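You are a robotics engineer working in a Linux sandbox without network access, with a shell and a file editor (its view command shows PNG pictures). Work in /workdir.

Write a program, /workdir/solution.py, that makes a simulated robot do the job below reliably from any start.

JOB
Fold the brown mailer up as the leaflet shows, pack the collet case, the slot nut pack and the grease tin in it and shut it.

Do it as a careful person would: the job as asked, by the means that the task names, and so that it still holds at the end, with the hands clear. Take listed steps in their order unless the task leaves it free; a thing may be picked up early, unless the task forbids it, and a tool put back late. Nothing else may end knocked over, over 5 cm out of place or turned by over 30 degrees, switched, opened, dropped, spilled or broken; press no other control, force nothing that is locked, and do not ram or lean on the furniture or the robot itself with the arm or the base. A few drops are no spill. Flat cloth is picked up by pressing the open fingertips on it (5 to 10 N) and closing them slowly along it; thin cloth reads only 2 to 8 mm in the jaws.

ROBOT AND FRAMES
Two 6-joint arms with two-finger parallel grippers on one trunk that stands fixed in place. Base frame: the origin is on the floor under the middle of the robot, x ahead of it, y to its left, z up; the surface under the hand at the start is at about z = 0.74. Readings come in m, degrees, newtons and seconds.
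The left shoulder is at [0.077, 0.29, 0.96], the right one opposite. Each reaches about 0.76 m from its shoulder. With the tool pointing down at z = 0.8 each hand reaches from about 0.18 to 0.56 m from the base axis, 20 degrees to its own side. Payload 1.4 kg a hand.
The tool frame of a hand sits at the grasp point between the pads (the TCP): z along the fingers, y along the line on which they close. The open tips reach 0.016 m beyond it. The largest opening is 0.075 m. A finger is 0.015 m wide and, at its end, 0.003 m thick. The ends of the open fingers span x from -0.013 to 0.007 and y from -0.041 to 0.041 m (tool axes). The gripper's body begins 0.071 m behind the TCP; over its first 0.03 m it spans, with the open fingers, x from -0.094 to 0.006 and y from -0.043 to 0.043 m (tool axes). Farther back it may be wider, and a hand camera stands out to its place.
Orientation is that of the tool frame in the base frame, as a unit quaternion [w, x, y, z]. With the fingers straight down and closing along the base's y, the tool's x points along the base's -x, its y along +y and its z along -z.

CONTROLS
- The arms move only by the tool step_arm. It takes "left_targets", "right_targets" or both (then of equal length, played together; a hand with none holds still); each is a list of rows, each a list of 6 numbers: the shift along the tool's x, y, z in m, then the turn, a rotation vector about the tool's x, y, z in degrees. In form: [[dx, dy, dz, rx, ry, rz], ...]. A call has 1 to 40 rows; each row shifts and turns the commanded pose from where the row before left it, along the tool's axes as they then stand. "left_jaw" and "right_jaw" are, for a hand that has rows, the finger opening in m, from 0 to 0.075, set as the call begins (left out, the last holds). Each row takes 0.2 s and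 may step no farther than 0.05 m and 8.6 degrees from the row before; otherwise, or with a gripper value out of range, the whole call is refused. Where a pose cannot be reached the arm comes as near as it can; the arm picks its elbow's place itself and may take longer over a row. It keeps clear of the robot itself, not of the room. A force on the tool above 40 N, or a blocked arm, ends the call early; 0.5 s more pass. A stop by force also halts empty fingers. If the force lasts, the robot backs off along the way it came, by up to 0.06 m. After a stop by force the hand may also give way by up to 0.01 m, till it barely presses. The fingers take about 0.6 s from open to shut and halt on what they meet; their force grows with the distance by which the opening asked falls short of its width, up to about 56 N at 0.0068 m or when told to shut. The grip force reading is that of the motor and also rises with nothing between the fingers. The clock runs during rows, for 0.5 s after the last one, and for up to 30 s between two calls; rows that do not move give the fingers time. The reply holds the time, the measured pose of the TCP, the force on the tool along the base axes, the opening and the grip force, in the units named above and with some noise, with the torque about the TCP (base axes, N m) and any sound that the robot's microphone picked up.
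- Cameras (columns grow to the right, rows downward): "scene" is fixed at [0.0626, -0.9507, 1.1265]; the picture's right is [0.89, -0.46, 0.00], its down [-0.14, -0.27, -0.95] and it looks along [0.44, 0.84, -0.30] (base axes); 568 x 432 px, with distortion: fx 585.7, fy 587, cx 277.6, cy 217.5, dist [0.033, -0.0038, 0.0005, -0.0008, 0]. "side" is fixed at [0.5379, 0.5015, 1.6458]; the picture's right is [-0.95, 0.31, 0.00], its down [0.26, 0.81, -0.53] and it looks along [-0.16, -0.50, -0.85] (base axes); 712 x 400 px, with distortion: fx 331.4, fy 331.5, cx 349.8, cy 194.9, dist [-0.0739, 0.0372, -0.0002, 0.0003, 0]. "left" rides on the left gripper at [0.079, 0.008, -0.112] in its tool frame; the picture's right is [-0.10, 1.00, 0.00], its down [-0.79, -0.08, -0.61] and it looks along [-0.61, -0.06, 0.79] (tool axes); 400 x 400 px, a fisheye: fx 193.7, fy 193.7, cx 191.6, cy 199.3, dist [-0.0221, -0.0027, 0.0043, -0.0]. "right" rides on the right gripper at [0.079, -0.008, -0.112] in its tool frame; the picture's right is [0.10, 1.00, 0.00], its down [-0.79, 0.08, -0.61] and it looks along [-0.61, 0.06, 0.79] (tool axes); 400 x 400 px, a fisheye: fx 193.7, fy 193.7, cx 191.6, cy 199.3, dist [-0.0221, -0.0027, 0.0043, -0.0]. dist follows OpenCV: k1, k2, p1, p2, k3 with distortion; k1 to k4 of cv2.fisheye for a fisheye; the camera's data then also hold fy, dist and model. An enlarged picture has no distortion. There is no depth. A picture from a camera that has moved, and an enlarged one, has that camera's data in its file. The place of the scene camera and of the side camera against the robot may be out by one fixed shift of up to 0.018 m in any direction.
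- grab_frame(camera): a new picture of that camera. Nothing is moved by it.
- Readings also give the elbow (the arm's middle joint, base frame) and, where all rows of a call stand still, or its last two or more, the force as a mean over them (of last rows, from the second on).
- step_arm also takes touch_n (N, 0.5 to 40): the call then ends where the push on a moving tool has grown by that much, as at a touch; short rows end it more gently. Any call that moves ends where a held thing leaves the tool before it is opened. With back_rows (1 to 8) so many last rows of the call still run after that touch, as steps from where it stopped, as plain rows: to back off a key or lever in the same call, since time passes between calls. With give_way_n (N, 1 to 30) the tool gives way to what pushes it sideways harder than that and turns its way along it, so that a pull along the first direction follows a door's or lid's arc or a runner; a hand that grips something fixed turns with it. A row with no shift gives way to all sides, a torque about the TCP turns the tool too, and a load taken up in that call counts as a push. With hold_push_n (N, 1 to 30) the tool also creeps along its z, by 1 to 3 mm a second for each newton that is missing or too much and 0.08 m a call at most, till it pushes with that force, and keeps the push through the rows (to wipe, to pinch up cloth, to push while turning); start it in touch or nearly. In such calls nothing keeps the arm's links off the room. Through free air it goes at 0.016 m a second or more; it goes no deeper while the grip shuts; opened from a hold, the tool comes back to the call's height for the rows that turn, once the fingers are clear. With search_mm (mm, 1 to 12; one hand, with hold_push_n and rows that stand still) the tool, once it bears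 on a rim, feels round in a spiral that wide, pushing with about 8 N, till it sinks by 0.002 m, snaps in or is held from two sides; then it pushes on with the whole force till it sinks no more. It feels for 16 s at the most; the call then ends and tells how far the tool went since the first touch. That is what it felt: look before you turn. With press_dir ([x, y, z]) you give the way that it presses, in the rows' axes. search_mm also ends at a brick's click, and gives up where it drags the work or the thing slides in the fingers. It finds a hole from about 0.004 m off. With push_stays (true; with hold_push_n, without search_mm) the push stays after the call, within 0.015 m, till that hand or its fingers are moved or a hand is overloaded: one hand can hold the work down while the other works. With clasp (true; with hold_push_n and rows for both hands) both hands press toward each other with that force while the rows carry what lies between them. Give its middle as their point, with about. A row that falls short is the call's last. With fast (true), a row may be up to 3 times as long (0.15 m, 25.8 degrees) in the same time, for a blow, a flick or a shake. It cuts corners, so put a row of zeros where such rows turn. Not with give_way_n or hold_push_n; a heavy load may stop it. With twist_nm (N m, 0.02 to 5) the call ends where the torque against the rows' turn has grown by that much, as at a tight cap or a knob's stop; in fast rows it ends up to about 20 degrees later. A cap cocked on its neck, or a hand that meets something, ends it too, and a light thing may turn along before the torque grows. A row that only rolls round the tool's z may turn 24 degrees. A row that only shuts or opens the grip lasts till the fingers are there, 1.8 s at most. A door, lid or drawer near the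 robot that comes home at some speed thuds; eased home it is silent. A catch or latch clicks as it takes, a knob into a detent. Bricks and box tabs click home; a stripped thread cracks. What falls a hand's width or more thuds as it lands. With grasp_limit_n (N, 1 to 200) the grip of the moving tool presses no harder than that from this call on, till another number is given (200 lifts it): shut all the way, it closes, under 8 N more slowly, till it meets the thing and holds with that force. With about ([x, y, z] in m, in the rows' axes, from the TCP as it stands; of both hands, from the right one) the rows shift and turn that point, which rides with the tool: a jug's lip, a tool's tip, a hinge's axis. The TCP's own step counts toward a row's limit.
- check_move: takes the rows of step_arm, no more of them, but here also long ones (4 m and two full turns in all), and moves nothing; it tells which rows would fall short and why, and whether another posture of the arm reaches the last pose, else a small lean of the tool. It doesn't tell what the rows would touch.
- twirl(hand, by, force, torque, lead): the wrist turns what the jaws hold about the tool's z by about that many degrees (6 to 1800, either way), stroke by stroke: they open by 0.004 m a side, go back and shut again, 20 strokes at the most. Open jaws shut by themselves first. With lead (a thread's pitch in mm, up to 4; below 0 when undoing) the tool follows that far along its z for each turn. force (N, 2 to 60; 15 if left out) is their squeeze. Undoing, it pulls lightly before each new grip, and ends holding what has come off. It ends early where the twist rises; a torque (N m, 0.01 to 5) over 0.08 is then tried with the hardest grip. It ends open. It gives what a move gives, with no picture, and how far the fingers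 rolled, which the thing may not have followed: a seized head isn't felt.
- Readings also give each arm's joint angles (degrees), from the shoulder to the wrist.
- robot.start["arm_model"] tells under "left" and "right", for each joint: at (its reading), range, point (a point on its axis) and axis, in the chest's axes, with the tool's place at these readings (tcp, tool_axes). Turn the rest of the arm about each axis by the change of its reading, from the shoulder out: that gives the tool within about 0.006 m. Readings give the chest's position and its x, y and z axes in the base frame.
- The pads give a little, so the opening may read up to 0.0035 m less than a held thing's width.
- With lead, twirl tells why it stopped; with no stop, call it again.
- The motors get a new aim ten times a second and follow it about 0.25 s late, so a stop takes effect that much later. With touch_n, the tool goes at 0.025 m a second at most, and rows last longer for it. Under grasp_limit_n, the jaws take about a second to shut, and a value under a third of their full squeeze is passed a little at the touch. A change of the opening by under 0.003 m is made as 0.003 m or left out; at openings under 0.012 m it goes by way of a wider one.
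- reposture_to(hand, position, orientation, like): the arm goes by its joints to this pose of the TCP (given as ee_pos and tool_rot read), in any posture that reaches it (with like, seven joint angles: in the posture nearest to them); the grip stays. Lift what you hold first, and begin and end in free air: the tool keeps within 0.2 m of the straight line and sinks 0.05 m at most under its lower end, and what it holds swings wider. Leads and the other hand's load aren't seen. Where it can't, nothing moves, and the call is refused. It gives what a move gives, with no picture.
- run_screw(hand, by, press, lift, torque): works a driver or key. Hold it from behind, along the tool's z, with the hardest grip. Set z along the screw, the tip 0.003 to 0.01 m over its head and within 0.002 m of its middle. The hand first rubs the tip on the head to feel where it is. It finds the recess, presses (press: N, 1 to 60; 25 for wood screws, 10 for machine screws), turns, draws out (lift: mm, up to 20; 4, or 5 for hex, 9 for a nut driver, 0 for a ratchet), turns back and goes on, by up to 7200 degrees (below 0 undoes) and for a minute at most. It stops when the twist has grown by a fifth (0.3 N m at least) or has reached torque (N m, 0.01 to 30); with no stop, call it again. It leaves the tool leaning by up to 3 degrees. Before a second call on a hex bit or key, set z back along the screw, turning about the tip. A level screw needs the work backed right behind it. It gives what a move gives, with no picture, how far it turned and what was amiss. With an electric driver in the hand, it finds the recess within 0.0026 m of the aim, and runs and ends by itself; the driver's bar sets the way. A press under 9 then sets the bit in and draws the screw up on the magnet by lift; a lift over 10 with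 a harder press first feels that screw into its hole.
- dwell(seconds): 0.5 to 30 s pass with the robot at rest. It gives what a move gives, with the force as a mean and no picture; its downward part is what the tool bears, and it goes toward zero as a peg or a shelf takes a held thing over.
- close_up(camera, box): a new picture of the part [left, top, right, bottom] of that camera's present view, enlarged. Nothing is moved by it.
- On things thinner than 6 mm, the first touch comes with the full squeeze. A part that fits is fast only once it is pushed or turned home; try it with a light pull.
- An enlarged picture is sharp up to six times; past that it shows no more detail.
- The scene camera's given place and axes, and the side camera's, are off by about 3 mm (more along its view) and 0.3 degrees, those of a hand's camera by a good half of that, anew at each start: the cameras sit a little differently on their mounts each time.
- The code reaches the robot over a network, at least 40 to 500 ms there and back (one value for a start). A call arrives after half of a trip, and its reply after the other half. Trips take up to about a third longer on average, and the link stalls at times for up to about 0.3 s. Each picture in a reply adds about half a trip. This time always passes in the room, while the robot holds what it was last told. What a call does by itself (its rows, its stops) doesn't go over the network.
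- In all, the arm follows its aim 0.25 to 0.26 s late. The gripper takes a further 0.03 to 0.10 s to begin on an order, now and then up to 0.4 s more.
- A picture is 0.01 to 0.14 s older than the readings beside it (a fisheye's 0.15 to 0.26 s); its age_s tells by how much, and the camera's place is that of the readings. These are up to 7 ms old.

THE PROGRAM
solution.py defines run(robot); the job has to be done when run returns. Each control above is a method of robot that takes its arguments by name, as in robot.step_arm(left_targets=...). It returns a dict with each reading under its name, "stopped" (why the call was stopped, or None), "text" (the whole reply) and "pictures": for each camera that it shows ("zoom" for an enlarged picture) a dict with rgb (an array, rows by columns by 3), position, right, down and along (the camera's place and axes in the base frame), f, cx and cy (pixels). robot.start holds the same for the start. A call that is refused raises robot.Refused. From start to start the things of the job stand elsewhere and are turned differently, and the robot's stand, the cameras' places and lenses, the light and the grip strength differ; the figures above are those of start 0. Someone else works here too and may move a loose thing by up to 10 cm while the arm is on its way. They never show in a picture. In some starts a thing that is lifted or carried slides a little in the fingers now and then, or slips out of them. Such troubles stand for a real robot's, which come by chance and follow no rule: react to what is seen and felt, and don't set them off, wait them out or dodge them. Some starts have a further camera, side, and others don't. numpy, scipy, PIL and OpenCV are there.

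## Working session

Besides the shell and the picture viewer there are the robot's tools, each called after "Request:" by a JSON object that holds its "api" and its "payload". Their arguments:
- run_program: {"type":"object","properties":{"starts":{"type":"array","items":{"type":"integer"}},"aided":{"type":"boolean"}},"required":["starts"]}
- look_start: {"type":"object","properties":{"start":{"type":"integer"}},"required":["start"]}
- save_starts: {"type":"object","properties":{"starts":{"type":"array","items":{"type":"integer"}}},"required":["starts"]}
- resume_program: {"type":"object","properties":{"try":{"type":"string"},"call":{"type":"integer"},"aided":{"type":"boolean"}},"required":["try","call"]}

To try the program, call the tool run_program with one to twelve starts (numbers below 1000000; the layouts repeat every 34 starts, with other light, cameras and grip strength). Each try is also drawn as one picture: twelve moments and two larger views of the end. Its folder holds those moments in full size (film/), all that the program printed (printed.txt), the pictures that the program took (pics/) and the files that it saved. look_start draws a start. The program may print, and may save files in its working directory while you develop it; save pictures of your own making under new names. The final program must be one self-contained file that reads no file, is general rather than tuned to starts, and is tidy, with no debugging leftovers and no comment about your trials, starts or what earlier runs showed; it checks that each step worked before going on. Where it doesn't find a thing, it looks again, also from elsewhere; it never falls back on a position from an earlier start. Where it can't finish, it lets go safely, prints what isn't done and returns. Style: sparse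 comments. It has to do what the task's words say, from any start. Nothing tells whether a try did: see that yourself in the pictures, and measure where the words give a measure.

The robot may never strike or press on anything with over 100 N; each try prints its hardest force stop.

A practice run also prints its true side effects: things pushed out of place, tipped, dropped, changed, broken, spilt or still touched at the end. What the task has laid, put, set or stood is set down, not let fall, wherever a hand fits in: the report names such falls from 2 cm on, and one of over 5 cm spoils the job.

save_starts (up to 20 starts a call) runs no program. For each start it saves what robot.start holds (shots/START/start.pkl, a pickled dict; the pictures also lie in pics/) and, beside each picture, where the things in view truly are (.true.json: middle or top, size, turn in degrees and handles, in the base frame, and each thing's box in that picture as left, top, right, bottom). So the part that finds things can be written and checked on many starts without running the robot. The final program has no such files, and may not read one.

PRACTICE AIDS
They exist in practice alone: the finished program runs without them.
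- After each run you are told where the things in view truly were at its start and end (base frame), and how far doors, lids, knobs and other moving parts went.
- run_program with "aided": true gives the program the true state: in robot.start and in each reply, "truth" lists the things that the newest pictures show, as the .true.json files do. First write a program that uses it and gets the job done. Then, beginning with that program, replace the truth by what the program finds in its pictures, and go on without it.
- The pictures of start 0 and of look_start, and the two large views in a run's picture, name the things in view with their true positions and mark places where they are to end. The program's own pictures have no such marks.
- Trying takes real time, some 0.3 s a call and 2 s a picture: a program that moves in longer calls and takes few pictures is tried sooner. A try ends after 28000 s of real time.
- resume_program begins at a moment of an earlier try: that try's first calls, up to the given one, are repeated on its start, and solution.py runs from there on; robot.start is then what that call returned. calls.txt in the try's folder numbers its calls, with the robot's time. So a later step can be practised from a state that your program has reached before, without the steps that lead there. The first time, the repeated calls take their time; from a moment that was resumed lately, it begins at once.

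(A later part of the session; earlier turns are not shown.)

```bash
cd /workdir && cat src/e_job.py src/f_move.py
```

```text
# ---------------------------------------------------------------- the job: where things are, and looking at them
# Poses near the mailer are written for the left hand in the mailer's frame and mirrored for the right.
CORNER = A([6, 0, 16.])
ALONG = A([1, 0, 0.])
MIDDLE = A([0, 45, 0.])
END = {LEFT: 'L', RIGHT: 'R'}
SIGHTS = ((180, 30, -90, 380), (-90, 25, -90, 360), (225, 45, 300, 340), (170, 55, 250, 330), (180, 50, 180, 330),
          (150, 40, 170, 330), (200, 12, 200, 290), (-90, 35, 180, 340), (-20, 20, -90, 280), (200, 25, 320, 300))


def flat(x, y, yaw):
    return np.r_[x, y, yaw, np.zeros(len(CREASES))]


class Job:
    def __init__(self, robot):
        self.rig = Rig(robot)
        self.arms = self.left, self.right = self.rig.arms
        self.views = [View(arm, robot.start['pictures'][arm.name]) for arm in self.arms]
        self.things = [Thing('collet case', 'blue', (64, 42, 20), (49, -3), -10), Thing('slot nut pack', 'white', (56, 38, 22), (-51, -5), 10),
                       Thing('grease tin', 'red', (44, 44, 19), (-2, -12), 0)]
        self.bench, self.slips, self.locked = None, [], []
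        self.locate(flat(380, 0, -90))

    def locate(self, state):
        self.state, self.centre, self.axes = np.r_[state[:2], wrap(state[2]), state[3:]], A([*state[:2], 0]), Rz(state[2])
        self.angles = dict(zip(CREASES, state[3:]))
        points = rims(state)[0]
        self.raised = points[points[:, 2] > 10]

    def other(self, arm):
        return self.right if arm is self.left else self.left

    def at(self, arm, place, R, at=TIP, push=NO_FORCE):
        axes, hand = self.axes * [arm.side, 1, 1], A([1, arm.side, 1])
        return Pose(self.centre + axes @ place, axes @ R * hand, at * hand, axes @ push)

    def local(self, arm, at=TIP):
        return (arm.point(at * A([1, arm.side, 1])) - self.centre) @ self.axes * [arm.side, 1, 1]

    def on_panel(self, arm, name, angles, place, R, at=TIP, push=NO_FORCE, upright=False):
        """A pose given in the flat frame of a panel; an upright hand does not turn with the panel."""
        turn, shift = panel_frames(angles)[name]
        return self.at(arm, turn @ place + shift, R if upright else turn @ R, at, turn @ push)

    def shift(self, arm, *steps, **options):
        """Let off any push, then move the hand on by these steps without turning it."""
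        p, R = arm.pose(arm.goal)
        places = p + R @ TIP + np.cumsum([(0, 0, 0), *steps], 0) * [arm.side, 1, 1] @ self.axes.T
        self.rig.move(arm, *(Pose(place, R) for place in places), **options)

    def room(self, arm, q, jaw=75, floor=-20, things=()):
        """Least distance of the hand from the room, the robot's mounting plate, raised panels and things."""
        centres, radii = hull(arm.side, q, jaw)
        x, _, z = centres.T
        plate = np.hypot(np.maximum(x - 150, 0), np.maximum(abs(z - 130) - 35, 0))
        gap = np.minimum.reduce([self.bench.room(centres), np.r_[plate[:-4], 4 * [999]], z - floor])
        for points in (self.raised, *(thing.points() for thing in things)):
            if len(points):
                gap = np.minimum(gap, np.linalg.norm(centres[:, None] - points, axis=2).min(1))
        return (gap - radii).min()

    def ease(self, arm, pose, **more):
        """How freely the arm takes a pose: its room in mm, or twice its leeway in degrees if that is less."""
        q = inverse(arm.side, *pose.tool())
        q = q - arm.fix[:6]
        return 2 * leeway(q) if leeway(q) < 0 else min(2 * leeway(q), self.room(arm, q + arm.fix[:6], **more))

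    def rest(self, arm):
        return Pose((300, 330 * arm.side, 205), lean(180, 0, 180))

    def travel(self, goals, jaws=None, rest=1):
        """Swing through free air, by way of a higher pose or the rest pose where the direct way is not free."""
        def lack(arm, *poses):
            joints = [arm.goal + arm.fix[:6], *(inverse(arm.side, *pose.tool()) for pose in poses)]
            rooms = [self.room(arm, q, floor=25) for a, b in zip(joints, joints[1:]) for q in np.linspace(a, b, 9)]
            return max(0, min(rooms[0] - 3, rooms[-1] - 3, 20) - min(rooms), *(-leeway(q) - 4 for q in joints[1:-1]))

        for arm, goal in goals.items():
            p, R = arm.pose(arm.goal)
            up, over, home = Pose(p + UP * 50, R, np.zeros(3)), Pose(goal.place + UP * 50, goal.R, goal.at), self.rest(arm)
            ways = (), (up,), (over,), (up, over), (home,), (up, home), (home, over), (up, home, over)
            way = next((way for way in ways if not lack(arm, *way, goal)), None)
            for pose in min(ways, key=lambda way: lack(arm, *way, goal)) if way is None else way:
                self.rig.swing({arm: pose})
        self.rig.swing(goals, jaws, rest)

    def look(self, arm):
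        return View(arm, self.rig.call('grab_frame', camera=arm.name)['pictures'][arm.name])

    def sight(self, arm, target, toward, tilt, camera, distance):
        """A pose from which the hand's camera sees the target above its fingers."""
        R = Rz(-90) * [arm.side, 1, 1] @ lean(toward, tilt, camera) * [1, arm.side, 1]
        return Pose(target, R, arm.mount[0] + A([-.39, 0, .92]) * distance)

    def survey(self):
        """Find the bench, the mailer and the things, and calibrate both arms on the flat mailer."""
        self.bench, state = Bench(self.views), find_flat_mailer(self.views)
        target = np.clip(A([*state[:2], 0]) + Rz(state[2]) @ MIDDLE, (330, -50, 0), (430, 120, 0))
        self.travel({arm: self.rest(arm) for arm in self.arms}, {arm: 75 for arm in self.arms})
        views = []
        for arm in self.arms:
            for sight in SIGHTS:
                poses = (self.sight(arm, target + step, *sight) for step in ((0, 0, 0), (-40, 0, 0), (40, 0, 0), (0, 60, 0), (-40, 60, 0), (-80, 30, 0)))
                pose = next((pose for pose in poses if self.ease(arm, pose, floor=40) > 18 and self.clear_of_leaflet(arm, pose)), None)
                if pose:
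                    with suppress(Trouble):
                        self.travel({arm: pose}, rest=2)
                        arm.learn_lag()
                        views.append(self.look(arm))
            self.travel({arm: self.rest(arm)})
        self.views += views
        good = calibrate(self.views, state)
        if min(sum(view.arm is arm for view in good) for arm in self.arms) < 4:
            raise Trouble('the flat mailer is not seen well enough to calibrate the arms')
        self.locate(state)
        self.bench = Bench(self.views)

    def clear_of_leaflet(self, arm, pose):
        centres, radii = hull(arm.side, inverse(arm.side, *pose.tool()), 75)
        return (self.bench.room(centres) - radii).min() > 50

    def inspect(self, changed=None):
        """Look from both sides and fit the mailer; `changed` gives the expected angle and its spread for creases just worked."""
        before, guess, spread = self.state, self.state.copy(), np.r_[8, 8, 4, np.full(len(CREASES), 2.)]
        for name, (angle, doubt) in (changed or {}).items():
            guess[3 + CREASES.index(name)], spread[3 + CREASES.index(name)] = angle, doubt
        self.locate(guess)
        middle = np.clip(self.centre + self.axes @ MIDDLE, (370, -60, 0), (450, 140, 0))
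        for nearer in (0, 50):
            poses = {}
            for arm in self.arms:
                R = askew(90 * arm.side, 30, 180, 8)
                choice = [Pose(middle + (x - nearer, arm.side * 205, 190), R) for x in (25, 0, -25, -50)]
                poses[arm] = max(choice, key=lambda pose: min(self.ease(arm, pose), 20))
            self.travel(poses, {arm: 75 for arm in poses}, rest=2)
            self.views = [self.look(arm) for arm in poses]
            for start, doubt in self.hunches(guess, spread):
                state, wrong = fit_mailer(self.views, start, doubt, np.r_[start[:3], before[3:]])
                if wrong < .03:
                    return self.locate(state)
        self.locate(before)
        raise Trouble('the mailer does not look as it should')

    def hunches(self, guess, spread):
        """Where to start fitting the mailer, and how freely: as expected first, then ever farther afield."""
        yield guess, spread
        if abs(guess[3:]).max() < 30:
            yield np.r_[find_flat_mailer(self.views)[:3], guess[3:]], np.maximum(spread, 4)
        yield guess, np.r_[48, 48, 24, spread[3:]]
        yield guess, np.r_[24, 24, 12, np.where(spread[3:] > 0, np.maximum(2 * spread[3:], 12), 0)]

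    def back_off(self):
        """Let go and draw both hands out of the work."""
        for arm in sorted(self.arms, key=lambda arm: np.linalg.norm(arm.push)):
            arm.goal, arm.push = arm.q, NO_FORCE
            if arm.point()[2] < 170 or self.room(arm, arm.q) < 10:
                with suppress(Trouble):
                    self.rig.send({arm: [arm.row(arm.q)] * 4}, {arm: arm.width + 16})
                place, R = arm.point(), arm.pose()[1]
                back, out = -45 * R[:, 2], A([0, 50 * arm.side, 0])
                ways = [[Pose(place + step, R), Pose(place + step + UP * 60, R)] for step in (back, back / 2 + UP * 20, out + UP * 20, out + 30 * ALONG)]
                with suppress(Trouble):
                    self.rig.move(arm, *max(ways, key=lambda way: min(self.ease(arm, way[1]), self.ease(arm, way[0]) + 20, 15)), speed=60)
            arm.adrift = True

    def attempt(self, what, step, expected, done, tries=3):
        """Do a step and look at the mailer, again if need be, until the step's result shows."""
        for _ in range(tries):
            if done():
                return
            try:
                step()
            except Trouble as trouble:
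                print(f'{what}: {trouble}')
                self.back_off()
            self.inspect(expected() if callable(expected) else expected)
        if not done():
            raise Trouble(f'{what} failed')


# ---------------------------------------------------------------- making room and bringing the mailer round
DIP = 26
BITE = 11
# Places on the flat mailer's edge that a fingertip can push, with the edge's outward direction.
EDGES = [(s * u, v, 90 - s * (90 - normal)) for s in (1, -1) for u, v, normal in (
    (204.2, 0, 0), (140, 76, 0), (140, -76, 0), (125.8, 171, 0), (128, 95.5, 60), (128, -95.5, -60), (104, 196.7, 70),
    (50, -106.6, -90), (40, 257.3, 90))]
# Where the fingers come low while folding.
LANES = [(s * u, v) for s in (1, -1) for u, v in ((235, -25), (235, 35), (170, -75), (170, 60), (160, 170), (0, 260), (110, 260))]


def clasps():
    """Pairs of edge places that face each other, with the direction from the first to the second and its skew."""
    for *a, out_a in EDGES:
        for *b, out_b in EDGES:
            way = np.degrees(np.arctan2(b[1] - a[1], b[0] - a[0]))
            skew = max(abs(wrap(way - out_b)), abs(wrap(way + 180 - out_a)))
            if skew < 24 and a != b:
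                yield A([(*a, 0), (*b, 0)]), way, skew


def distance_to(states, spots):
    """For each cell of the table, how far it is from the mailer in these states and from fingers at these spots."""
    free = np.ones(GRID.shape[:2], 'u1')
    for state in states:
        for outline in np.split(rims(state)[0], CUTS):
            cv2.fillPoly(free, [cells(outline)[:, ::-1].copy()], 0)
    for spot in spots:
        cv2.circle(free, cells(spot)[::-1].tolist(), 35 // CELL, 0, -1)
    return cv2.distanceTransform(free, cv2.DIST_L2, 5) * CELL


class Mover(Job):
    def find(self, thing, arm=None):
        """Make sure where a thing lies: from where the arm stands, else in the last views, else by looking around."""
        def seen(views):
            if thing.place is not None and thing.refine(views):
                return True
            thing.search(views, self.bench.on_table(GRID) & (self.bench.off_leaflet(GRID) > 15))
            return thing.place is not None and thing.refine(views)

        last = thing.place
        if seen([self.look(arm)] if arm else self.views):
            return
        targets = [(x, y, 0) for y in (-250, 300, 0, -450) for x in (400, 520)]
        for target in targets if last is None else [last, *targets]:
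            hand = self.left if target[1] > self.centre[1] else self.right
            poses = [self.sight(hand, target, *sight) for sight in SIGHTS]
            pose = max(poses, key=lambda pose: min(self.ease(hand, pose, floor=60), 25))
            if self.ease(hand, pose, floor=60) > 10:
                self.travel({self.other(hand): self.rest(self.other(hand))})
                self.travel({hand: pose}, rest=2)
                if seen([self.look(hand)]):
                    return
        raise Trouble(f'the {thing.name} is not to be found')

    def grasp(self, thing, place, heading, dip, height=0, push=0):
        """Jaws across a thing, the camera toward `heading`; the tool point is the middle of its underside."""
        R = askew(heading - 90, 0, heading, dip)
        at = TIP + R.T @ Rz(heading) @ A([(-15 - thing.berth[1]) * dip / DIP, 0, BITE - thing.size[2]])
        return Pose(place + UP * height, R, at, -push * UP)

    def grasp_ease(self, arm, thing, place, heading, dip):
        others = [other for other in self.things if other is not thing and other.place is not None]
        low = self.ease(arm, self.grasp(thing, place, heading, dip), jaw=thing.size[1] + 22, things=others)
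        return low if low < 0 else min(low, self.ease(arm, self.grasp(thing, place, heading, dip, 60)))

    def best_grasp(self, thing, dips, arms):
        """The arm, heading and dip that take a thing most freely, and how freely."""
        headings = range(60, 301, 20) if thing.round else (thing.yaw % 360, (thing.yaw + 180) % 360)
        options = [(arm, heading, dip) for arm in arms for heading in headings for dip in dips]
        ease, _, best = max((min(self.grasp_ease(arm, thing, thing.place, heading, dip), 22) - abs(dip - DIP) / 12 - abs(heading - 180) / 90
                             + arm.side * (thing.place[1] - 30) / 80, -k, (arm, heading, dip)) for k, (arm, heading, dip) in enumerate(options))
        return best, self.grasp_ease(best[0], thing, thing.place, *best[1:])

    def holds(self, arm, thing):
        return thing.size[1] - 4 < arm.width < thing.size[1] + 3

    def carry(self, arm, thing, *waypoints, **options):
        if self.holds(arm, thing):
            self.rig.move(arm, *waypoints, **options)
        if not self.holds(arm, thing):
            raise Trouble(f'the {thing.name} is not in the hand')

    def pick_up(self, thing, dips, arms, height):
        """Look at a thing from close by, take it and lift it; returns arm, heading and dip, or None if no grasp is free."""
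        for _ in range(8):
            (arm, heading, dip), ease = self.best_grasp(thing, dips, arms)
            if ease < 3:
                return None
            place, yaw, opening = thing.place, thing.yaw, thing.size[1] + 22
            self.travel({self.other(arm): self.rest(self.other(arm))})
            self.travel({arm: self.grasp(thing, place, heading, dip, 60)}, {arm: opening}, rest=2)
            self.find(thing, arm)
            turn = 0 if thing.round else wrap(2 * (thing.yaw - yaw)) / 2
            if np.linalg.norm(thing.place - place) > 15 or abs(turn) > 15:
                continue
            place, heading = thing.place, heading + turn
            with suppress(Trouble):
                self.rig.move(arm, self.grasp(thing, place, heading, dip, 28), speed=60, rest=0)
                self.rig.settle(arm)
                self.rig.move(arm, self.grasp(thing, place, heading, dip), speed=30)
                self.rig.grip(arm, thing.size[1] - 4.5, 5)
                self.carry(arm, thing, self.grasp(thing, place, heading, dip, height), speed=60)
                return arm, heading, dip
            self.rig.grip(arm, 75)
            self.rig.move(arm, self.grasp(thing, place, heading, dip, 70), speed=60, rest=2)
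            self.find(thing, arm)
        raise Trouble(f'the {thing.name} cannot be picked up')

    def put_down(self, arm, thing, dip):
        """Lower a thing to the table where it is, if the hand still has it, and lift the hand."""
        at, (p, R) = self.grasp(thing, UP, 0, dip).at, arm.pose(arm.goal)
        thing.place, thing.yaw = (p + R @ at) * (1, 1, 0), np.degrees(np.arctan2(R[1, 0], R[0, 0]))
        if self.holds(arm, thing):
            low = Pose(thing.place, R, at)
            with suppress(Trouble):
                self.rig.move(arm, low, Pose(thing.place, R, at, -3 * UP), speed=25)
            self.rig.move(arm, low, jaw=thing.size[1] + 16, rest=3)
        self.rig.move(arm, Pose(thing.place + UP * 60, R, at), speed=60, rest=2)

    def park(self, thing, now, later):
        """Set a thing down where it is out of the way now and, if it can be, later as well."""
        held = self.pick_up(thing, (DIP, 38, 12, 0, -15), self.arms, 40)
        if not held:
            raise Trouble(f'the {thing.name} is out of reach')
        arm, heading, dip = held
        start, apart = thing.place, np.full(now.shape, 130.)
        for other in self.things:
            if other is not thing and other.place is not None:
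                apart = np.minimum(apart, np.linalg.norm(GRID - other.place, axis=2))
        merit = np.minimum(later, 75) + apart / 3 - np.linalg.norm(GRID - start, axis=2) / 25 + np.minimum(self.bench.room(GRID), 130) / 6
        merit[(now < thing.radius + 18) | (apart < 85) | ~self.bench.on_table(GRID, thing.radius + 15)] = -np.inf
        spots, merit = GRID[::4, ::4].reshape(-1, 3), merit[::4, ::4].ravel()
        order = np.argsort(-merit)[:np.isfinite(merit).sum()]
        choices = ((spot, turn, bow) for spot in spots[order] for turn in (180, 180 - 35 * arm.side, 180 - 70 * arm.side, 180 + 35 * arm.side)
                   if min(self.grasp_ease(arm, thing, spot, turn, d) for d in (dip, DIP)) > 14 for bow in (0, 50, 100))
        for spot, turn, bow in choices:
            way = [self.grasp(thing, start + (spot - start) * s - ALONG * bow * sin(180 * s ** .6), heading + (turn - heading) * s, dip, 40)
                   for s in np.linspace(0, 1, 10)[1:]]
            if min(self.ease(arm, pose, jaw=thing.size[1]) for pose in way) > 2 and self.bench.room(A([pose.place for pose in way])).min() > thing.radius:
                break
        else:
            spot, turn, way = start, heading, [self.grasp(thing, start, heading, dip, 40)]
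        with suppress(Trouble):
            self.carry(arm, thing, *way, self.grasp(thing, spot, turn, dip, 12), speed=90, rest=0)
        self.put_down(arm, thing, dip)
        self.find(thing, arm)
        if spot is start:
            raise Trouble(f'there is no room to put the {thing.name} aside')

    def clear(self, now, later):
        """Move aside whatever lies in the area needed now; True if anything had to be moved."""
        moved = False
        for _ in range(8):
            blocking = [thing for thing in self.things if now[tuple(cells(thing.place))] < thing.radius + 6]
            if not blocking:
                return moved
            self.park(max(blocking, key=lambda thing: self.best_grasp(thing, (DIP, 12), self.arms)[1]), now, later)
            moved = True
        raise Trouble('the things cannot be got out of the way')

    def pad(self, arm, clasp, state, dip, gap=0, height=0, down=0., squeeze=0., pull=NO_FORCE):
        """The outer finger's pad against the flat mailer's edge."""
        (spots, way, _), axes = clasp, Rz(state[2])
        R, inward = askew(way + 90 + 90 * arm.side, 7, way - 90, dip), arm.side * unit(spots[1] - spots[0])
        place = (*state[:2], height) + axes @ (spots[self.arms.index(arm)] - inward * gap)
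        return Pose(place, axes @ R, fingertip(R, -inward, 75), axes @ inward * squeeze + pull - down * UP)

    def stroke(self, clasp, path):
        """How far along a path this clasp can take the mailer, and each hand's dip."""
        def reach(arm, dip):
            for k, state in enumerate(path):
                pose = self.pad(arm, clasp, state, dip, 8)
                if abs(wrap(state[2] + clasp[1] + 90)) > 48 or not self.bench.on_table(pose.place, 12) or self.ease(arm, pose) < 9:
                    return k
            return len(path)

        best = [max((reach(arm, dip), -dip) for dip in (3, 14, 26)) for arm in self.arms]
        return min(best)[0] - 1, [-dip for _, dip in best]

    def routes(self, goal):
        """Ways to the goal on which the mailer clears the leaflet and the wall, the shortest first."""
        def middle(state):
            return A([*(state[:2] + (Rz(state[2]) @ MIDDLE)[:2]), state[2]])

        def room(path):
            return min(self.bench.room(outline @ Rz(yaw).T + (x, y, 0)).min() for x, y, yaw in path)

        outline, start, end = rims(flat(0, 0, 0))[0][::4], middle(self.state), middle(goal)
        end[2] = start[2] + wrap(end[2] - start[2])
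        turns = [start[:2], end[:2], *((x, end[1] + y) for x in np.minimum((400, 440), self.bench.wall - 238) for y in (-40, 0, 40, 80, 120))]
        ways = [[start, end], *([start, (*turn, start[2]), (*turn, end[2]), end] for turn in turns)]
        ways += [[start, (*turn, (start[2] + end[2]) / 2), end] for turn in turns[2:]]
        paths = []
        for way in map(A, ways):
            path = [start]
            for a, b in zip(way, way[1:]):
                path += list(np.linspace(a, b, 1 + int(np.ceil(np.linalg.norm((b - a) / (25, 25, 7)))))[1:])
            paths.append(A([(*(point[:2] - (Rz(point[2]) @ MIDDLE)[:2]), point[2]) for point in path]))
        least = min(room(paths[0][[0, -1]]) - 2, 10)
        return sorted((path for path in paths if room(path) > least), key=len)

    def plan(self, goal):
        """The strokes that bring the mailer to its goal: each a clasp, the dips and a path."""
        plans = []
        for path in self.routes(goal):
            strokes = []
            while len(path) > 1:
                _, (steps, dips), clasp = max(((found[0] - clasp[2] / 12 - 5 * self.slips.count(clasp[0].tolist()) + 3 * (found[0] == len(path) - 1), found, clasp) for clasp in clasps()
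                                               for found in [self.stroke(clasp, path)]), key=lambda choice: (choice[1][0] > 0, choice[0]))
                if steps < 1:
                    break
                strokes.append((clasp, dips, path[:steps + 1]))
                path = path[steps:]
            else:
                plans.append(strokes)
                if len(strokes) == 1 or len(plans) == 3:
                    break
        if not plans:
            raise Trouble('the mailer cannot be brought within reach')
        return min(plans, key=len)

    def drag(self, clasp, dips, path):
        """Clasp the flat mailer between two finger pads and slide it along a path."""
        def hands(state, *how, pulls=(NO_FORCE, NO_FORCE)):
            return {arm: self.pad(arm, clasp, state, dip, *how, pull=pull) for arm, dip, pull in zip(self.arms, dips, pulls)}

        def through(*stages, **options):
            return self.rig.lines({arm: [stage[arm] for stage in stages] for arm in self.arms}, **options)

        here, end = path[0], path[-1]
        self.travel(hands(here, 9, 45), {arm: 75 for arm in self.arms})
        through(hands(here, 9, 10), rest=0)
        through(hands(here, 9, 0), hands(here, 9, 0, 3), speed=25)
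        print('drag touch', [round(arm.point(pose.at)[2], 1) for arm, pose in hands(here).items()])
        through(hands(here, 0, 0, 3, 2), hands(here, 0, 0, 2, 6), speed=25)
        stages = [hands(here, 0, 0, .8, 6)]
        for a, b in zip(path, path[1:]):
            steps = (*(b - a)[:2], 0) + clasp[0] @ (Rz(b[2]) - Rz(a[2])).T
            stages.append(hands(b, 0, 0, .8, 6, pulls=[.8 * step / (np.linalg.norm(step) + 2) for step in steps]))
        through(*stages, speed=60, rest=2)
        print('drag end', [(arm.point(pose.at) - pose.place).round(1) for arm, pose in hands(end).items()])
        through(hands(end, 0, 2, 0, 1), hands(end, 10, 4), hands(end, 14, 45), speed=50)
        self.locate(np.r_[end, self.state[3:]])

    def station(self, xs, ys, outposts, wish):
        """The place for the mailer nearest to the wish at which spheres round it (u, v, z, radius) clear the room."""
        def merit(place):
            room = (self.bench.room(A(outposts)[:, :3] @ Rz(-90).T + (*place, 0)) - A(outposts)[:, 3]).min()
            return min(room, 22) - np.linalg.norm((A(place) - wish) * (.3, .06))

        xs = np.maximum(np.linspace(*xs, 5), self.bench.near + 85)
        ys = np.minimum(np.linspace(*ys, 12), self.bench.left - 250)
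        return A([*max(((x, y) for x in xs for y in ys), key=merit), -90])

    def stations(self):
        """Where the mailer is to lie while its long walls are raised, for its ears and sides, and for packing."""
        first = self.station((376, 388), (20, 75), ((126, 202, 86, 22), (235, 60, 20, 10), (140, 105, 0, 5), (77, 257, 0, 0)), (384, 35))
        second = self.station((362, 382), (20, 135), ((274, 85, 58, 22), (304, 37, 47, 22), (326, 22, 41, 22)), first[:2])
        return first, second, self.station((390, 394), (20, 70), ((228, 23, 72, 22), (283, 73, 176, 26)), (392, 35))

    def near(self, goal):
        return (abs(wrap(self.state[:3] - goal)) < (7, 15, 3)).all() and abs(self.state[:2] - goal[:2]).max() < 15

    def square_up(self, goal):
        """Slide the mailer, one or both long walls raised, by the ends of its flat sides."""
        def slide():
            self.drag((A([(-204.2, 0, 0), (204.2, 0, 0)]), 0, 0), (3, 3), np.linspace(self.state[:3], goal, 4))

        with suppress(Trouble):
            self.attempt('squaring the mailer up', slide, None, lambda: self.near(goal))

    def arrange(self):
        """Bring the mailer before the robot with its lid away from it, and put the things out of the way."""
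        goal, second, _ = self.stations()
        lanes = [(x, y, 0) + Rz(yaw) @ (u, v, 0) for x, y, yaw in (goal, second) for u, v in LANES]
        for _ in range(20):
            for thing in self.things:
                self.find(thing)
            if self.near(goal):
                self.work_area = distance_to([self.state, flat(*second)], lanes)
                if not self.clear(self.work_area, self.work_area):
                    return
                self.inspect()
                continue
            strokes = self.plan(goal)
            areas = [([flat(*state) for state in path], [self.pad(arm, clasp, state, 0, 8).place for state in path for arm in self.arms])
                     for clasp, _, path in strokes]
            later = distance_to(sum((area[0] for area in areas), [flat(*second)]), sum((area[1] for area in areas), lanes))
            if self.clear(distance_to(*areas[0]), later):
                self.inspect()
                continue
            clasp, dips, path = strokes[0]
            try:
                self.drag(clasp, dips, path)
            except Trouble as trouble:
                print(f'sliding the mailer: {trouble}')
                self.back_off()
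            self.inspect()
            if (abs(wrap(self.state[:3] - path[-1])) > (20, 20, 8)).any():
                self.slips.append(clasp[0].tolist())
        raise Trouble('the mailer cannot be brought into place')
```

```bash
cd /workdir && cat src/g_fold.py
```

```text
# ---------------------------------------------------------------- folding
# Card springs back, so walls and ears are bent to their stop at 140 degrees and held there for a while.
# Front wall, its ear, skew of the fingers, push, downward push.
FRONT_ROLL = ((0, 35, 6, 0, 0), (40, 34, 22, 0, 0), (70, 26, 42, 0, 0), (100, 6, 56, 0, 0), (120, 0, 58, 0, 0), (143, -3, 58, 0, 2))
# Back wall, lid, its wing, skew of the fingers, push, downward push.
BACK_ROLL = ((0, 0, 33, 20, 0, 0), (25, 3, 25, 5, 2, 0), (60, 4, 15, -15, 2, 0), (84, 4, 5, -23, 1.5, 0), (84, 4, 5, -23, 1, 3.5))
BACK_OVER = ((100, 4, 0, -27, 1, 4), (115, 2, -3, -27, 0, 4), (128, 3, -5, -27, 0, 4), (141, 4, -5, -27, 0, 5))
# Outer wall, wall top, inner wall, tilt and dip of the hand, jaw, push, reach along the inner wall, inward pull.
SIDE_SWEEP = ((8, 0, 0, 54, 9, 0, 0, 33, 0), (25, 5, 5, 54, 12, 0, .5, 33, 0), (45, 10, 6, 48, 22, 0, 1, 33, 0),
              (70, 16, 8, 33, 32, 12, 1, 33, 0), (90, 20, 10, 20, 36, 26, 1.5, 33, 0), (90, 38, 17, 12, 38, 44, 3, 28, 0))
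SIDE_ROLL = ((90, 66, 17, 8, 38, 44, 3.5, 26, 1.2), (90, 82, 22, 4, 38, 44, 4, 28, 1.5), (90, 86, 42, 0, 38, 44, 3.5, 34, 1.5),
             (90, 88, 58, 0, 36, 44, 3, 42, 1))


def partway(stages, angle):
    """The stage at which the first column has this angle, and the stages that follow it."""
    return A([np.interp(angle, A(stages)[:, 0], column) for column in A(stages).T]), [stage for stage in stages if stage[0] > angle + 5]


class Folder(Mover):
    def hold(self, arm, u, v, R, force=14, over=45):
        """Press the card to the table with shut fingertips."""
        def pose(height, push=0):
            return self.at(arm, (u, v, height), R, CORNER, -push * UP)

        self.travel({arm: pose(over)}, {arm: 0})
        self.rig.move(arm, pose(14), rest=0)
        self.rig.move(arm, pose(3), pose(3, 3), pose(3, force), speed=25)
        tell(self, f'hold {u} {v} {force}', arm, CORNER)

    def hold_base(self, arm):
        self.hold(arm, -24, 3, lean(188, 44, 183), 11, 85)

    def leave_base(self, arm):
        self.shift(arm, (0, 0, 40), (-60, 0, 50), (-90, 0, 10), rest=0)

    def prise(self, arm, edge, length, R, angle, moment=110, press=6, jaw=75, give=12):
        """Lift a flat flap by friction, a fingertip pushing on its free edge."""
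        edge, at = A([*edge, 0.]), fingertip(R, -ALONG, jaw)
        crease = edge + ALONG * length

        def lying(gap, height=0, inward=0, down=0):
            return self.at(arm, edge - ALONG * gap + UP * height, R, at, ALONG * inward - UP * down)

        def arc(a, radius=length, press=0., turn=0.):
            out, up = UP * sin(a) - ALONG * cos(a), UP * cos(a) + ALONG * sin(a)
            return self.at(arm, crease + out * radius, R, at, turn * up - press * out)

        self.travel({arm: lying(12, 35)}, {arm: jaw})
        self.rig.move(arm, lying(12, 10), rest=0)
        self.rig.move(arm, lying(12), lying(11, 0, 0, 3.5), speed=25)
        print('prise touch', (self.local(arm, at) - edge).round(1))
        self.rig.move(arm, lying(0, 0, 2, 3.5), lying(0, 0, press + 1, 3), speed=25)
        print('prise edge', (self.local(arm, at) - edge).round(1))
        self.rig.move(arm, *(arc(a, length, press, moment / length * min(1, a / give)) for a in np.arange(8, angle + 1, 8)), speed=40)
        off = self.local(arm, at) - crease
        now, radius = np.degrees(np.arctan2(off[2], -off[0])), np.hypot(off[0], off[2])
        tell(self, f'prised {now:.0f} r{radius:.0f}/{length}', arm, at)
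        if now > angle + 20 or radius < length - 14:
            raise Trouble('the finger slips off the edge')
        self.rig.move(arm, arc(now - 3), arc(now - 10, length + 16), arc(now - 10, length + 36), speed=40)
        tell(self, 'let go')

    def fork(self, panel, angles, spot, skew, push=0, down=0):
        """The left jaws on both faces of a flap, the fingers turned by `skew` in its plane."""
        pose = self.on_panel(self.left, panel, angles, (*spot, 0), aim((cos(skew), sin(skew), 0), A([0, -1, 0])), TIP, UP * push)
        pose.push -= UP * down
        return pose

    def wing_fork(self, back, lid, wing, *how):
        return self.fork('wingL', {'back': back, 'lid': lid, 'wingL': wing}, (-102, 160), *how)

    def ear_fork(self, front, ear, *how):
        return self.fork('front earL', {'front': front, 'front earL': ear}, (-108, -79), *how)

    def pinch(self, fork, wall):
        """Slip one finger under a raised flap and shut the other on it."""
        def pose(out, height):
            return Pose(fork.place + self.axes @ (-out, 0, height), fork.R)

        rig, arm = self.rig, self.left
        self.travel({arm: pose(40, 30)}, {arm: np.interp(wall, (0, 25), (24, 40))})
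        rig.move(arm, pose(40, 3.5), speed=40)
        rig.settle(arm)
        rig.move(arm, pose(0, 3), speed=40)
        rig.grip(arm, 0)
        tell(self, 'shut', arm)
        self.still_pinched(arm)

    def still_pinched(self, arm):
        if not 1 < arm.width < 5:
            raise Trouble('the card is not between the fingers')

    def raise_front(self):
        """Take the front wall by its left ear and roll it up."""
        rig, (L, R), front = self.rig, self.arms, max(self.angles['front'], 0)
        start, stages = partway(FRONT_ROLL, front * (front > 6))
        self.hold(R, -30, 15, lean(185, 38, 185), 16)
        if front + self.angles['front earL'] < 20:
            self.prise(L, (-140, -75), 50, askew(180, 11, -90, 3), 40, 55, 4.5)
        self.pinch(self.ear_fork(*start), front)
        rig.move(L, *(self.ear_fork(*stage) for stage in stages), speed=50)
        tell(self, 'over', L)
        self.still_pinched(L)
        rig.wait(8)
        rig.move(L, self.ear_fork(110, 0, 58), self.ear_fork(86, 0, 58), speed=50)
        rig.grip(L, 30)
        self.shift(L, (-35, 0, 55))
        self.shift(R, UP * 45, rest=0)
        tell(self, 'out')

    def raise_back(self):
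        """Take the lid by its left wing and roll it up, and the back wall with it."""
        rig, (L, R), back = self.rig, self.arms, max(self.angles['back'], 0)
        start, stages = partway(BACK_ROLL, back * (back > 6))
        if back < 10:
            self.hold(R, -45, 162, lean(232, 36, -80), 14)
            if self.angles['wingL'] < 20:
                self.prise(L, (-125.8, 168), 44, askew(180, 13, -90, 22), 40)
            self.pinch(self.wing_fork(*BACK_ROLL[0]), 0)
            self.shift(R, UP * 80, rest=0)
        self.hold(R, -50, 0, lean(188, 45, 195), 14, 70)
        if back >= 10:
            self.pinch(self.wing_fork(back, self.angles['lid'], *start[2:4]), back)
        rig.move(L, *(self.wing_fork(*stage) for stage in stages), speed=50)
        tell(self, 'up', L)
        self.still_pinched(L)
        self.shift(R, (0, 0, 30), (-170, -20, 30), rest=0)
        rig.move(L, *(self.wing_fork(*stage) for stage in BACK_OVER), speed=50)
        tell(self, 'over', L)
        self.still_pinched(L)
        rig.wait(8)
        rig.move(L, self.wing_fork(120, 0, -5, -27, 0, 2), self.wing_fork(100, 0, -3, -27, 0, 1), self.wing_fork(88, -2, 0, -27), speed=50)
        rig.grip(L, 30)
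        self.shift(L, (-60, -10, 25))
        tell(self, 'out')

    def fold_ear(self, arm, wall):
        """Push an ear round to its stop with the fingertips, so that it comes to rest near square."""
        s, name = (1 if wall == 'back' else -1), wall + ' earL'

        def pose(a, push=0., beyond=0, lift=0):
            late = np.clip((a - 30) / 50, 0, 1)
            turn, shift = panel_frames({wall: 82 + 8 * late, name: a})[name]
            if s > 0:
                R, at, radius = lean(230 - 10 * late, 50 + 5 * late, 302 + 8 * late), TIP + (1 - late) * A([7, 0, -16]), 49 - 13 * late
            else:
                R, at, radius = lean(185, 45, 190), TIP, 36
            place = turn @ (-90 - radius - beyond, s * (75 - 6 * late), -2 - 3 * late) + shift + UP * lift
            return self.at(arm, place, R, at, turn @ (.8 * push * (1 - late) * (s > 0), 0, push))

        gap = -3 if s > 0 else -20
        self.travel({arm: pose(gap, 0, 30, 60)}, {arm: 0})
        self.rig.move(arm, pose(gap, 0, 30), pose(gap, 0, 8), speed=60)
        self.rig.move(arm, pose(0, .5), pose(30, 1), *(pose(a, 1.5) for a in (60, 90, 115, 142)), speed=45)
        tell(self, 'ear', arm)
        self.rig.wait(8)
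        self.rig.move(arm, pose(130), pose(100), pose(70), pose(60, 0, 40, 20), pose(60, 0, 50, 70), speed=60)
        tell(self, 'out')

    def hook(self, arm, u, v):
        """A fingertip behind the lid's wing."""
        R = lean(195, 66, 195)
        return self.at(arm, (u, v, 114), R, fingertip(R, A([0, 1, 0]), 75) * [0, 1, 1])

    def erect(self):
        """Folding the ears has leant both walls outward: nudge them upright again."""
        (L, R), poke = self.arms, lean(180, 25, 180)

        def stage(u, v, front, height=40):
            return self.hook(L, u, v), self.at(R, (-55, front, height), poke, fingertip(poke, A([0, -1, 0]), 50) * [0, 1, 1])

        self.travel(dict(zip((L, R), stage(-165, 118, -82, 90))), {L: 75, R: 50})
        for stages in ([(-108, 118, -82), (-108, 50, -55)], [(-108, 75, -70), (-108, 100, -82), (-165, 100, -82, 90)]):
            self.rig.lines(dict(zip((L, R), zip(*(stage(*s) for s in stages)))), speed=60)
            tell(self, 'erect')

    def on_side(self, arm, outer, top, inner, R, jaw, push=0., reach=33, lift=0, finger=ALONG):
        """A fingertip on the outer face of a side's inner wall."""
        return self.on_panel(arm, 'innerL', {'outerL': outer, 'topL': top, 'innerL': inner}, (-153.1 - reach, -3, lift - 3),
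                             R, fingertip(R, finger, jaw) * [0, 1, 1], UP * push, True)

    def lift_side(self, arm):
        """Get one finger under a flat side and crease it up far enough for the shut fingers."""
        def scoop(outer, reach, lift=0, push=0):
            return self.on_side(arm, outer, outer / 10, outer / 10, Rz(24) @ askew(180, 52, -90, 8), 32, push, reach, lift, -ALONG)

        self.prise(arm, (-204.2, 0), 54, Rz(10) @ askew(180, 11, -90, 8), 56, 125, 7, 52, 24)
        self.rig.swing({arm: scoop(0, 72, 35)}, {arm: 32})
        self.rig.move(arm, scoop(0, 68, 14), scoop(0, 64, 5.5), speed=25)
        self.rig.settle(arm)
        self.rig.move(arm, scoop(0, 44, 5.5), scoop(3, 37), speed=30)
        tip = scoop(0, 0).at * [1, arm.side, 1]
        tell(self, 'under', arm, tip)
        if self.local(arm, tip)[0] < -199:
            raise Trouble('the finger does not get under the side')
        self.rig.move(arm, scoop(20, 35, 0, 1), scoop(40, 35, 0, 1), scoop(60, 35, 0, 1), scoop(40, 35), scoop(20, 37), scoop(10, 70), speed=55)
        tell(self, 'scooped')

    def clamp(self, arm, u, z, down=0):
        return self.at(arm, (u, 3, z), askew(180, 0, -90, 38), TIP, -down * UP)

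    def hold_wall(self, arm):
        """Grip a finished side wall and bear down on it."""
        self.travel({arm: self.clamp(arm, -90, 75)}, {arm: 34})
        self.rig.move(arm, self.clamp(arm, -90, 14), speed=60)
        self.rig.move(arm, self.clamp(arm, -90, 14), jaw=3, rest=4)
        self.rig.move(arm, self.clamp(arm, -90, 14, 9), speed=30)
        tell(self, 'wall held', arm)

    def leave_wall(self, arm):
        self.rig.move(arm, self.clamp(arm, *self.local(arm)[::2]), jaw=30, rest=3)
        self.shift(arm, (0, -10, 75))

    def lock_side(self, arm):
        """Squeeze a rolled side together and drag its tabs into the slots, then press them home from above."""
        rig, clicks = self.rig, self.rig.clicks
        rig.move(arm, self.clamp(arm, -80, 18), jaw=34, speed=30, rest=2)
        tell(self, 'near', arm)
        for height in (22, 14, 18):
            rig.move(arm, self.clamp(arm, -89, height), jaw=2, speed=30, rest=4)
            tell(self, 'shut', arm)
            if arm.width < 10.5:
                break
            rig.move(arm, self.clamp(arm, -84, 14), jaw=24, speed=30, rest=2)
        rig.grip(arm, arm.width + .7, 6)
        with suppress(Trouble):
            rig.move(arm, *(self.clamp(arm, -89, height - sink, push) for sink, push in ((0, 5), (3, 9), (7, 11))), speed=15, rest=2)
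        tell(self, f'slid {rig.reading[arm.name + "_gripper_force"]}', arm)
        rig.move(arm, self.clamp(arm, self.local(arm)[0], 14), jaw=17, speed=30, rest=2)
        u = self.local(arm)[0]
        rig.move(arm, self.clamp(arm, u, 72), speed=60)
        if rig.clicks < clicks + 2:
            rig.grip(arm, 0)
            rig.settle(arm)
            for stage in ((60, 0), (58, 5), (58, 12), (57, 20)):
                if rig.clicks < clicks + 2:
                    with suppress(Trouble):
                        rig.move(arm, self.clamp(arm, u + 1.5, *stage), speed=20, rest=2)
                    tell(self, f'press {stage}', arm)
            rig.move(arm, self.clamp(arm, u, 57), self.clamp(arm, u, 75), speed=40)
        if rig.clicks < clicks + 2:
            raise Trouble('the tabs do not go into their slots')
        self.locked.append(arm)

    def roll_side(self, arm):
        """Sweep a side up, roll its inner wall over the ears and press its tabs into the slots."""
        other, first = self.other(arm), not self.locked
        now = A([self.angles[name + END[arm.side]] for name in ('outer', 'top', 'inner')])

        def pose(outer, top, inner, tilt, dip, jaw, push, reach, inward, lift=0):
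            R = Rz(np.interp(outer, (25, 70), (24, 0))) @ Ry(-tilt) @ askew(180, 0, -90, dip)
            pose = self.on_side(arm, outer, *np.maximum((top, inner), now[1:] * (now[0] > 20)), R, jaw, push, reach, lift)
            pose.push += self.axes @ ALONG * arm.side * inward
            return pose

        def through(stages):
            for stage in stages:
                self.rig.move(arm, pose(*stage), jaw=stage[5], speed=50, rest=0)
            tell(self, f'{stage}', arm, pose(*stage).at * [1, arm.side, 1])

        (self.hold_base if first else self.hold_wall)(other)
        if now[0] > 20:
            start, stages = partway(SIDE_SWEEP[:-1], now[0])
            self.travel({arm: pose(*start[:6], 0, 33, 0, -35)}, {arm: start[5]})
            through([start, *stages, SIDE_SWEEP[-1]])
        else:
            self.lift_side(arm)
            through([(8, 0, 0, 54, 9, 0, 0, 70, 0), *SIDE_SWEEP])
        if first:
            self.leave_base(other)
            self.rig.swing({other: self.hook(other, -165, 118)}, {other: 75})
            self.rig.move(other, self.hook(other, -108, 118), self.hook(other, -108, 52), speed=60)
            tell(self, 'hooked', other)
        through(SIDE_ROLL)
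        self.lock_side(arm)
        if first:
            self.rig.move(other, self.hook(other, -108, 80), self.hook(other, -175, 80), speed=60)
        else:
            self.leave_wall(other)
        tell(self, 'out')

    def carry_box(self, goal):
        """Both hands hold the side walls and slide the box."""
        def hands(*places, **options):
            self.rig.lines({arm: [self.clamp(arm, *place) for place in places] for arm in self.arms}, **options)

        self.travel({arm: self.clamp(arm, -90, 75) for arm in self.arms}, {arm: 34 for arm in self.arms})
        hands((-90, 14), speed=60)
        hands((-90, 14), jaws={arm: 4 for arm in self.arms}, rest=4)
        self.locate(np.r_[goal, self.state[3:]])
        hands((-90, 15), speed=30, rest=2)
        hands((-90, 14), jaws={arm: 34 for arm in self.arms}, rest=4)
        hands((-90, 80), speed=60)

    def stand(self, least, *names):
        return all(self.angles[name] > least for name in names)

    def fold_front(self):
        self.attempt('raising the front wall', self.raise_front, {'front': (82, 12), 'front earL': (0, 10)}, lambda: self.stand(70, 'front'), 4)

    def fold_back(self):
        def step():
            self.square_up(self.stations()[0])
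            self.raise_back()

        self.attempt('raising the back wall', step, {'back': (81, 12), 'lid': (0, 6), 'wingL': (0, 10)}, lambda: self.stand(70, 'back'), 4)

    def fold_ears(self):
        def step(arm):
            self.square_up(self.stations()[1])
            self.hold_base(self.other(arm))
            for wall in ('back', 'front'):
                if not self.stand(65, f'{wall} ear{END[arm.side]}'):
                    self.fold_ear(arm, wall)
            self.leave_base(self.other(arm))

        for arm in self.arms:
            ears = 'back ear' + END[arm.side], 'front ear' + END[arm.side]
            self.attempt('folding the ears in', lambda: step(arm), {'back': (74, 6), 'front': (77, 6), ears[0]: (81, 10), ears[1]: (84, 10)},
                         lambda: self.stand(65, *ears))
        with suppress(Trouble):
            self.attempt('setting the walls upright', self.erect, {'back': (81, 6), 'front': (82, 6)}, lambda: self.stand(78, 'back', 'front'), 2)

    def fold_sides(self):
        def step(arm):
            if not self.locked:
                self.square_up(self.stations()[1])
            self.roll_side(arm)

        def expected(arm):
            end = END[arm.side]
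            if arm not in self.locked:
                return {'back': (80, 6), 'front': (82, 6), 'outer' + end: (60, 15), 'top' + end: (55, 15), 'inner' + end: (55, 15)}
            return {'back': (88, 4), 'front': (88, 4), 'front ear' + end: (90, 0), 'back ear' + end: (90, 0),
                    'outer' + end: (90, 2), 'top' + end: (81, 0), 'inner' + end: (99, 0)}

        for arm in (self.right, self.left):
            self.attempt('rolling a side wall in', lambda: step(arm), lambda: expected(arm), lambda: arm in self.locked, 4)
        goal = self.stations()[2]
        with suppress(Trouble):
            self.attempt('squaring the box up', lambda: self.carry_box(goal), None, lambda: self.near(goal), 2)
```

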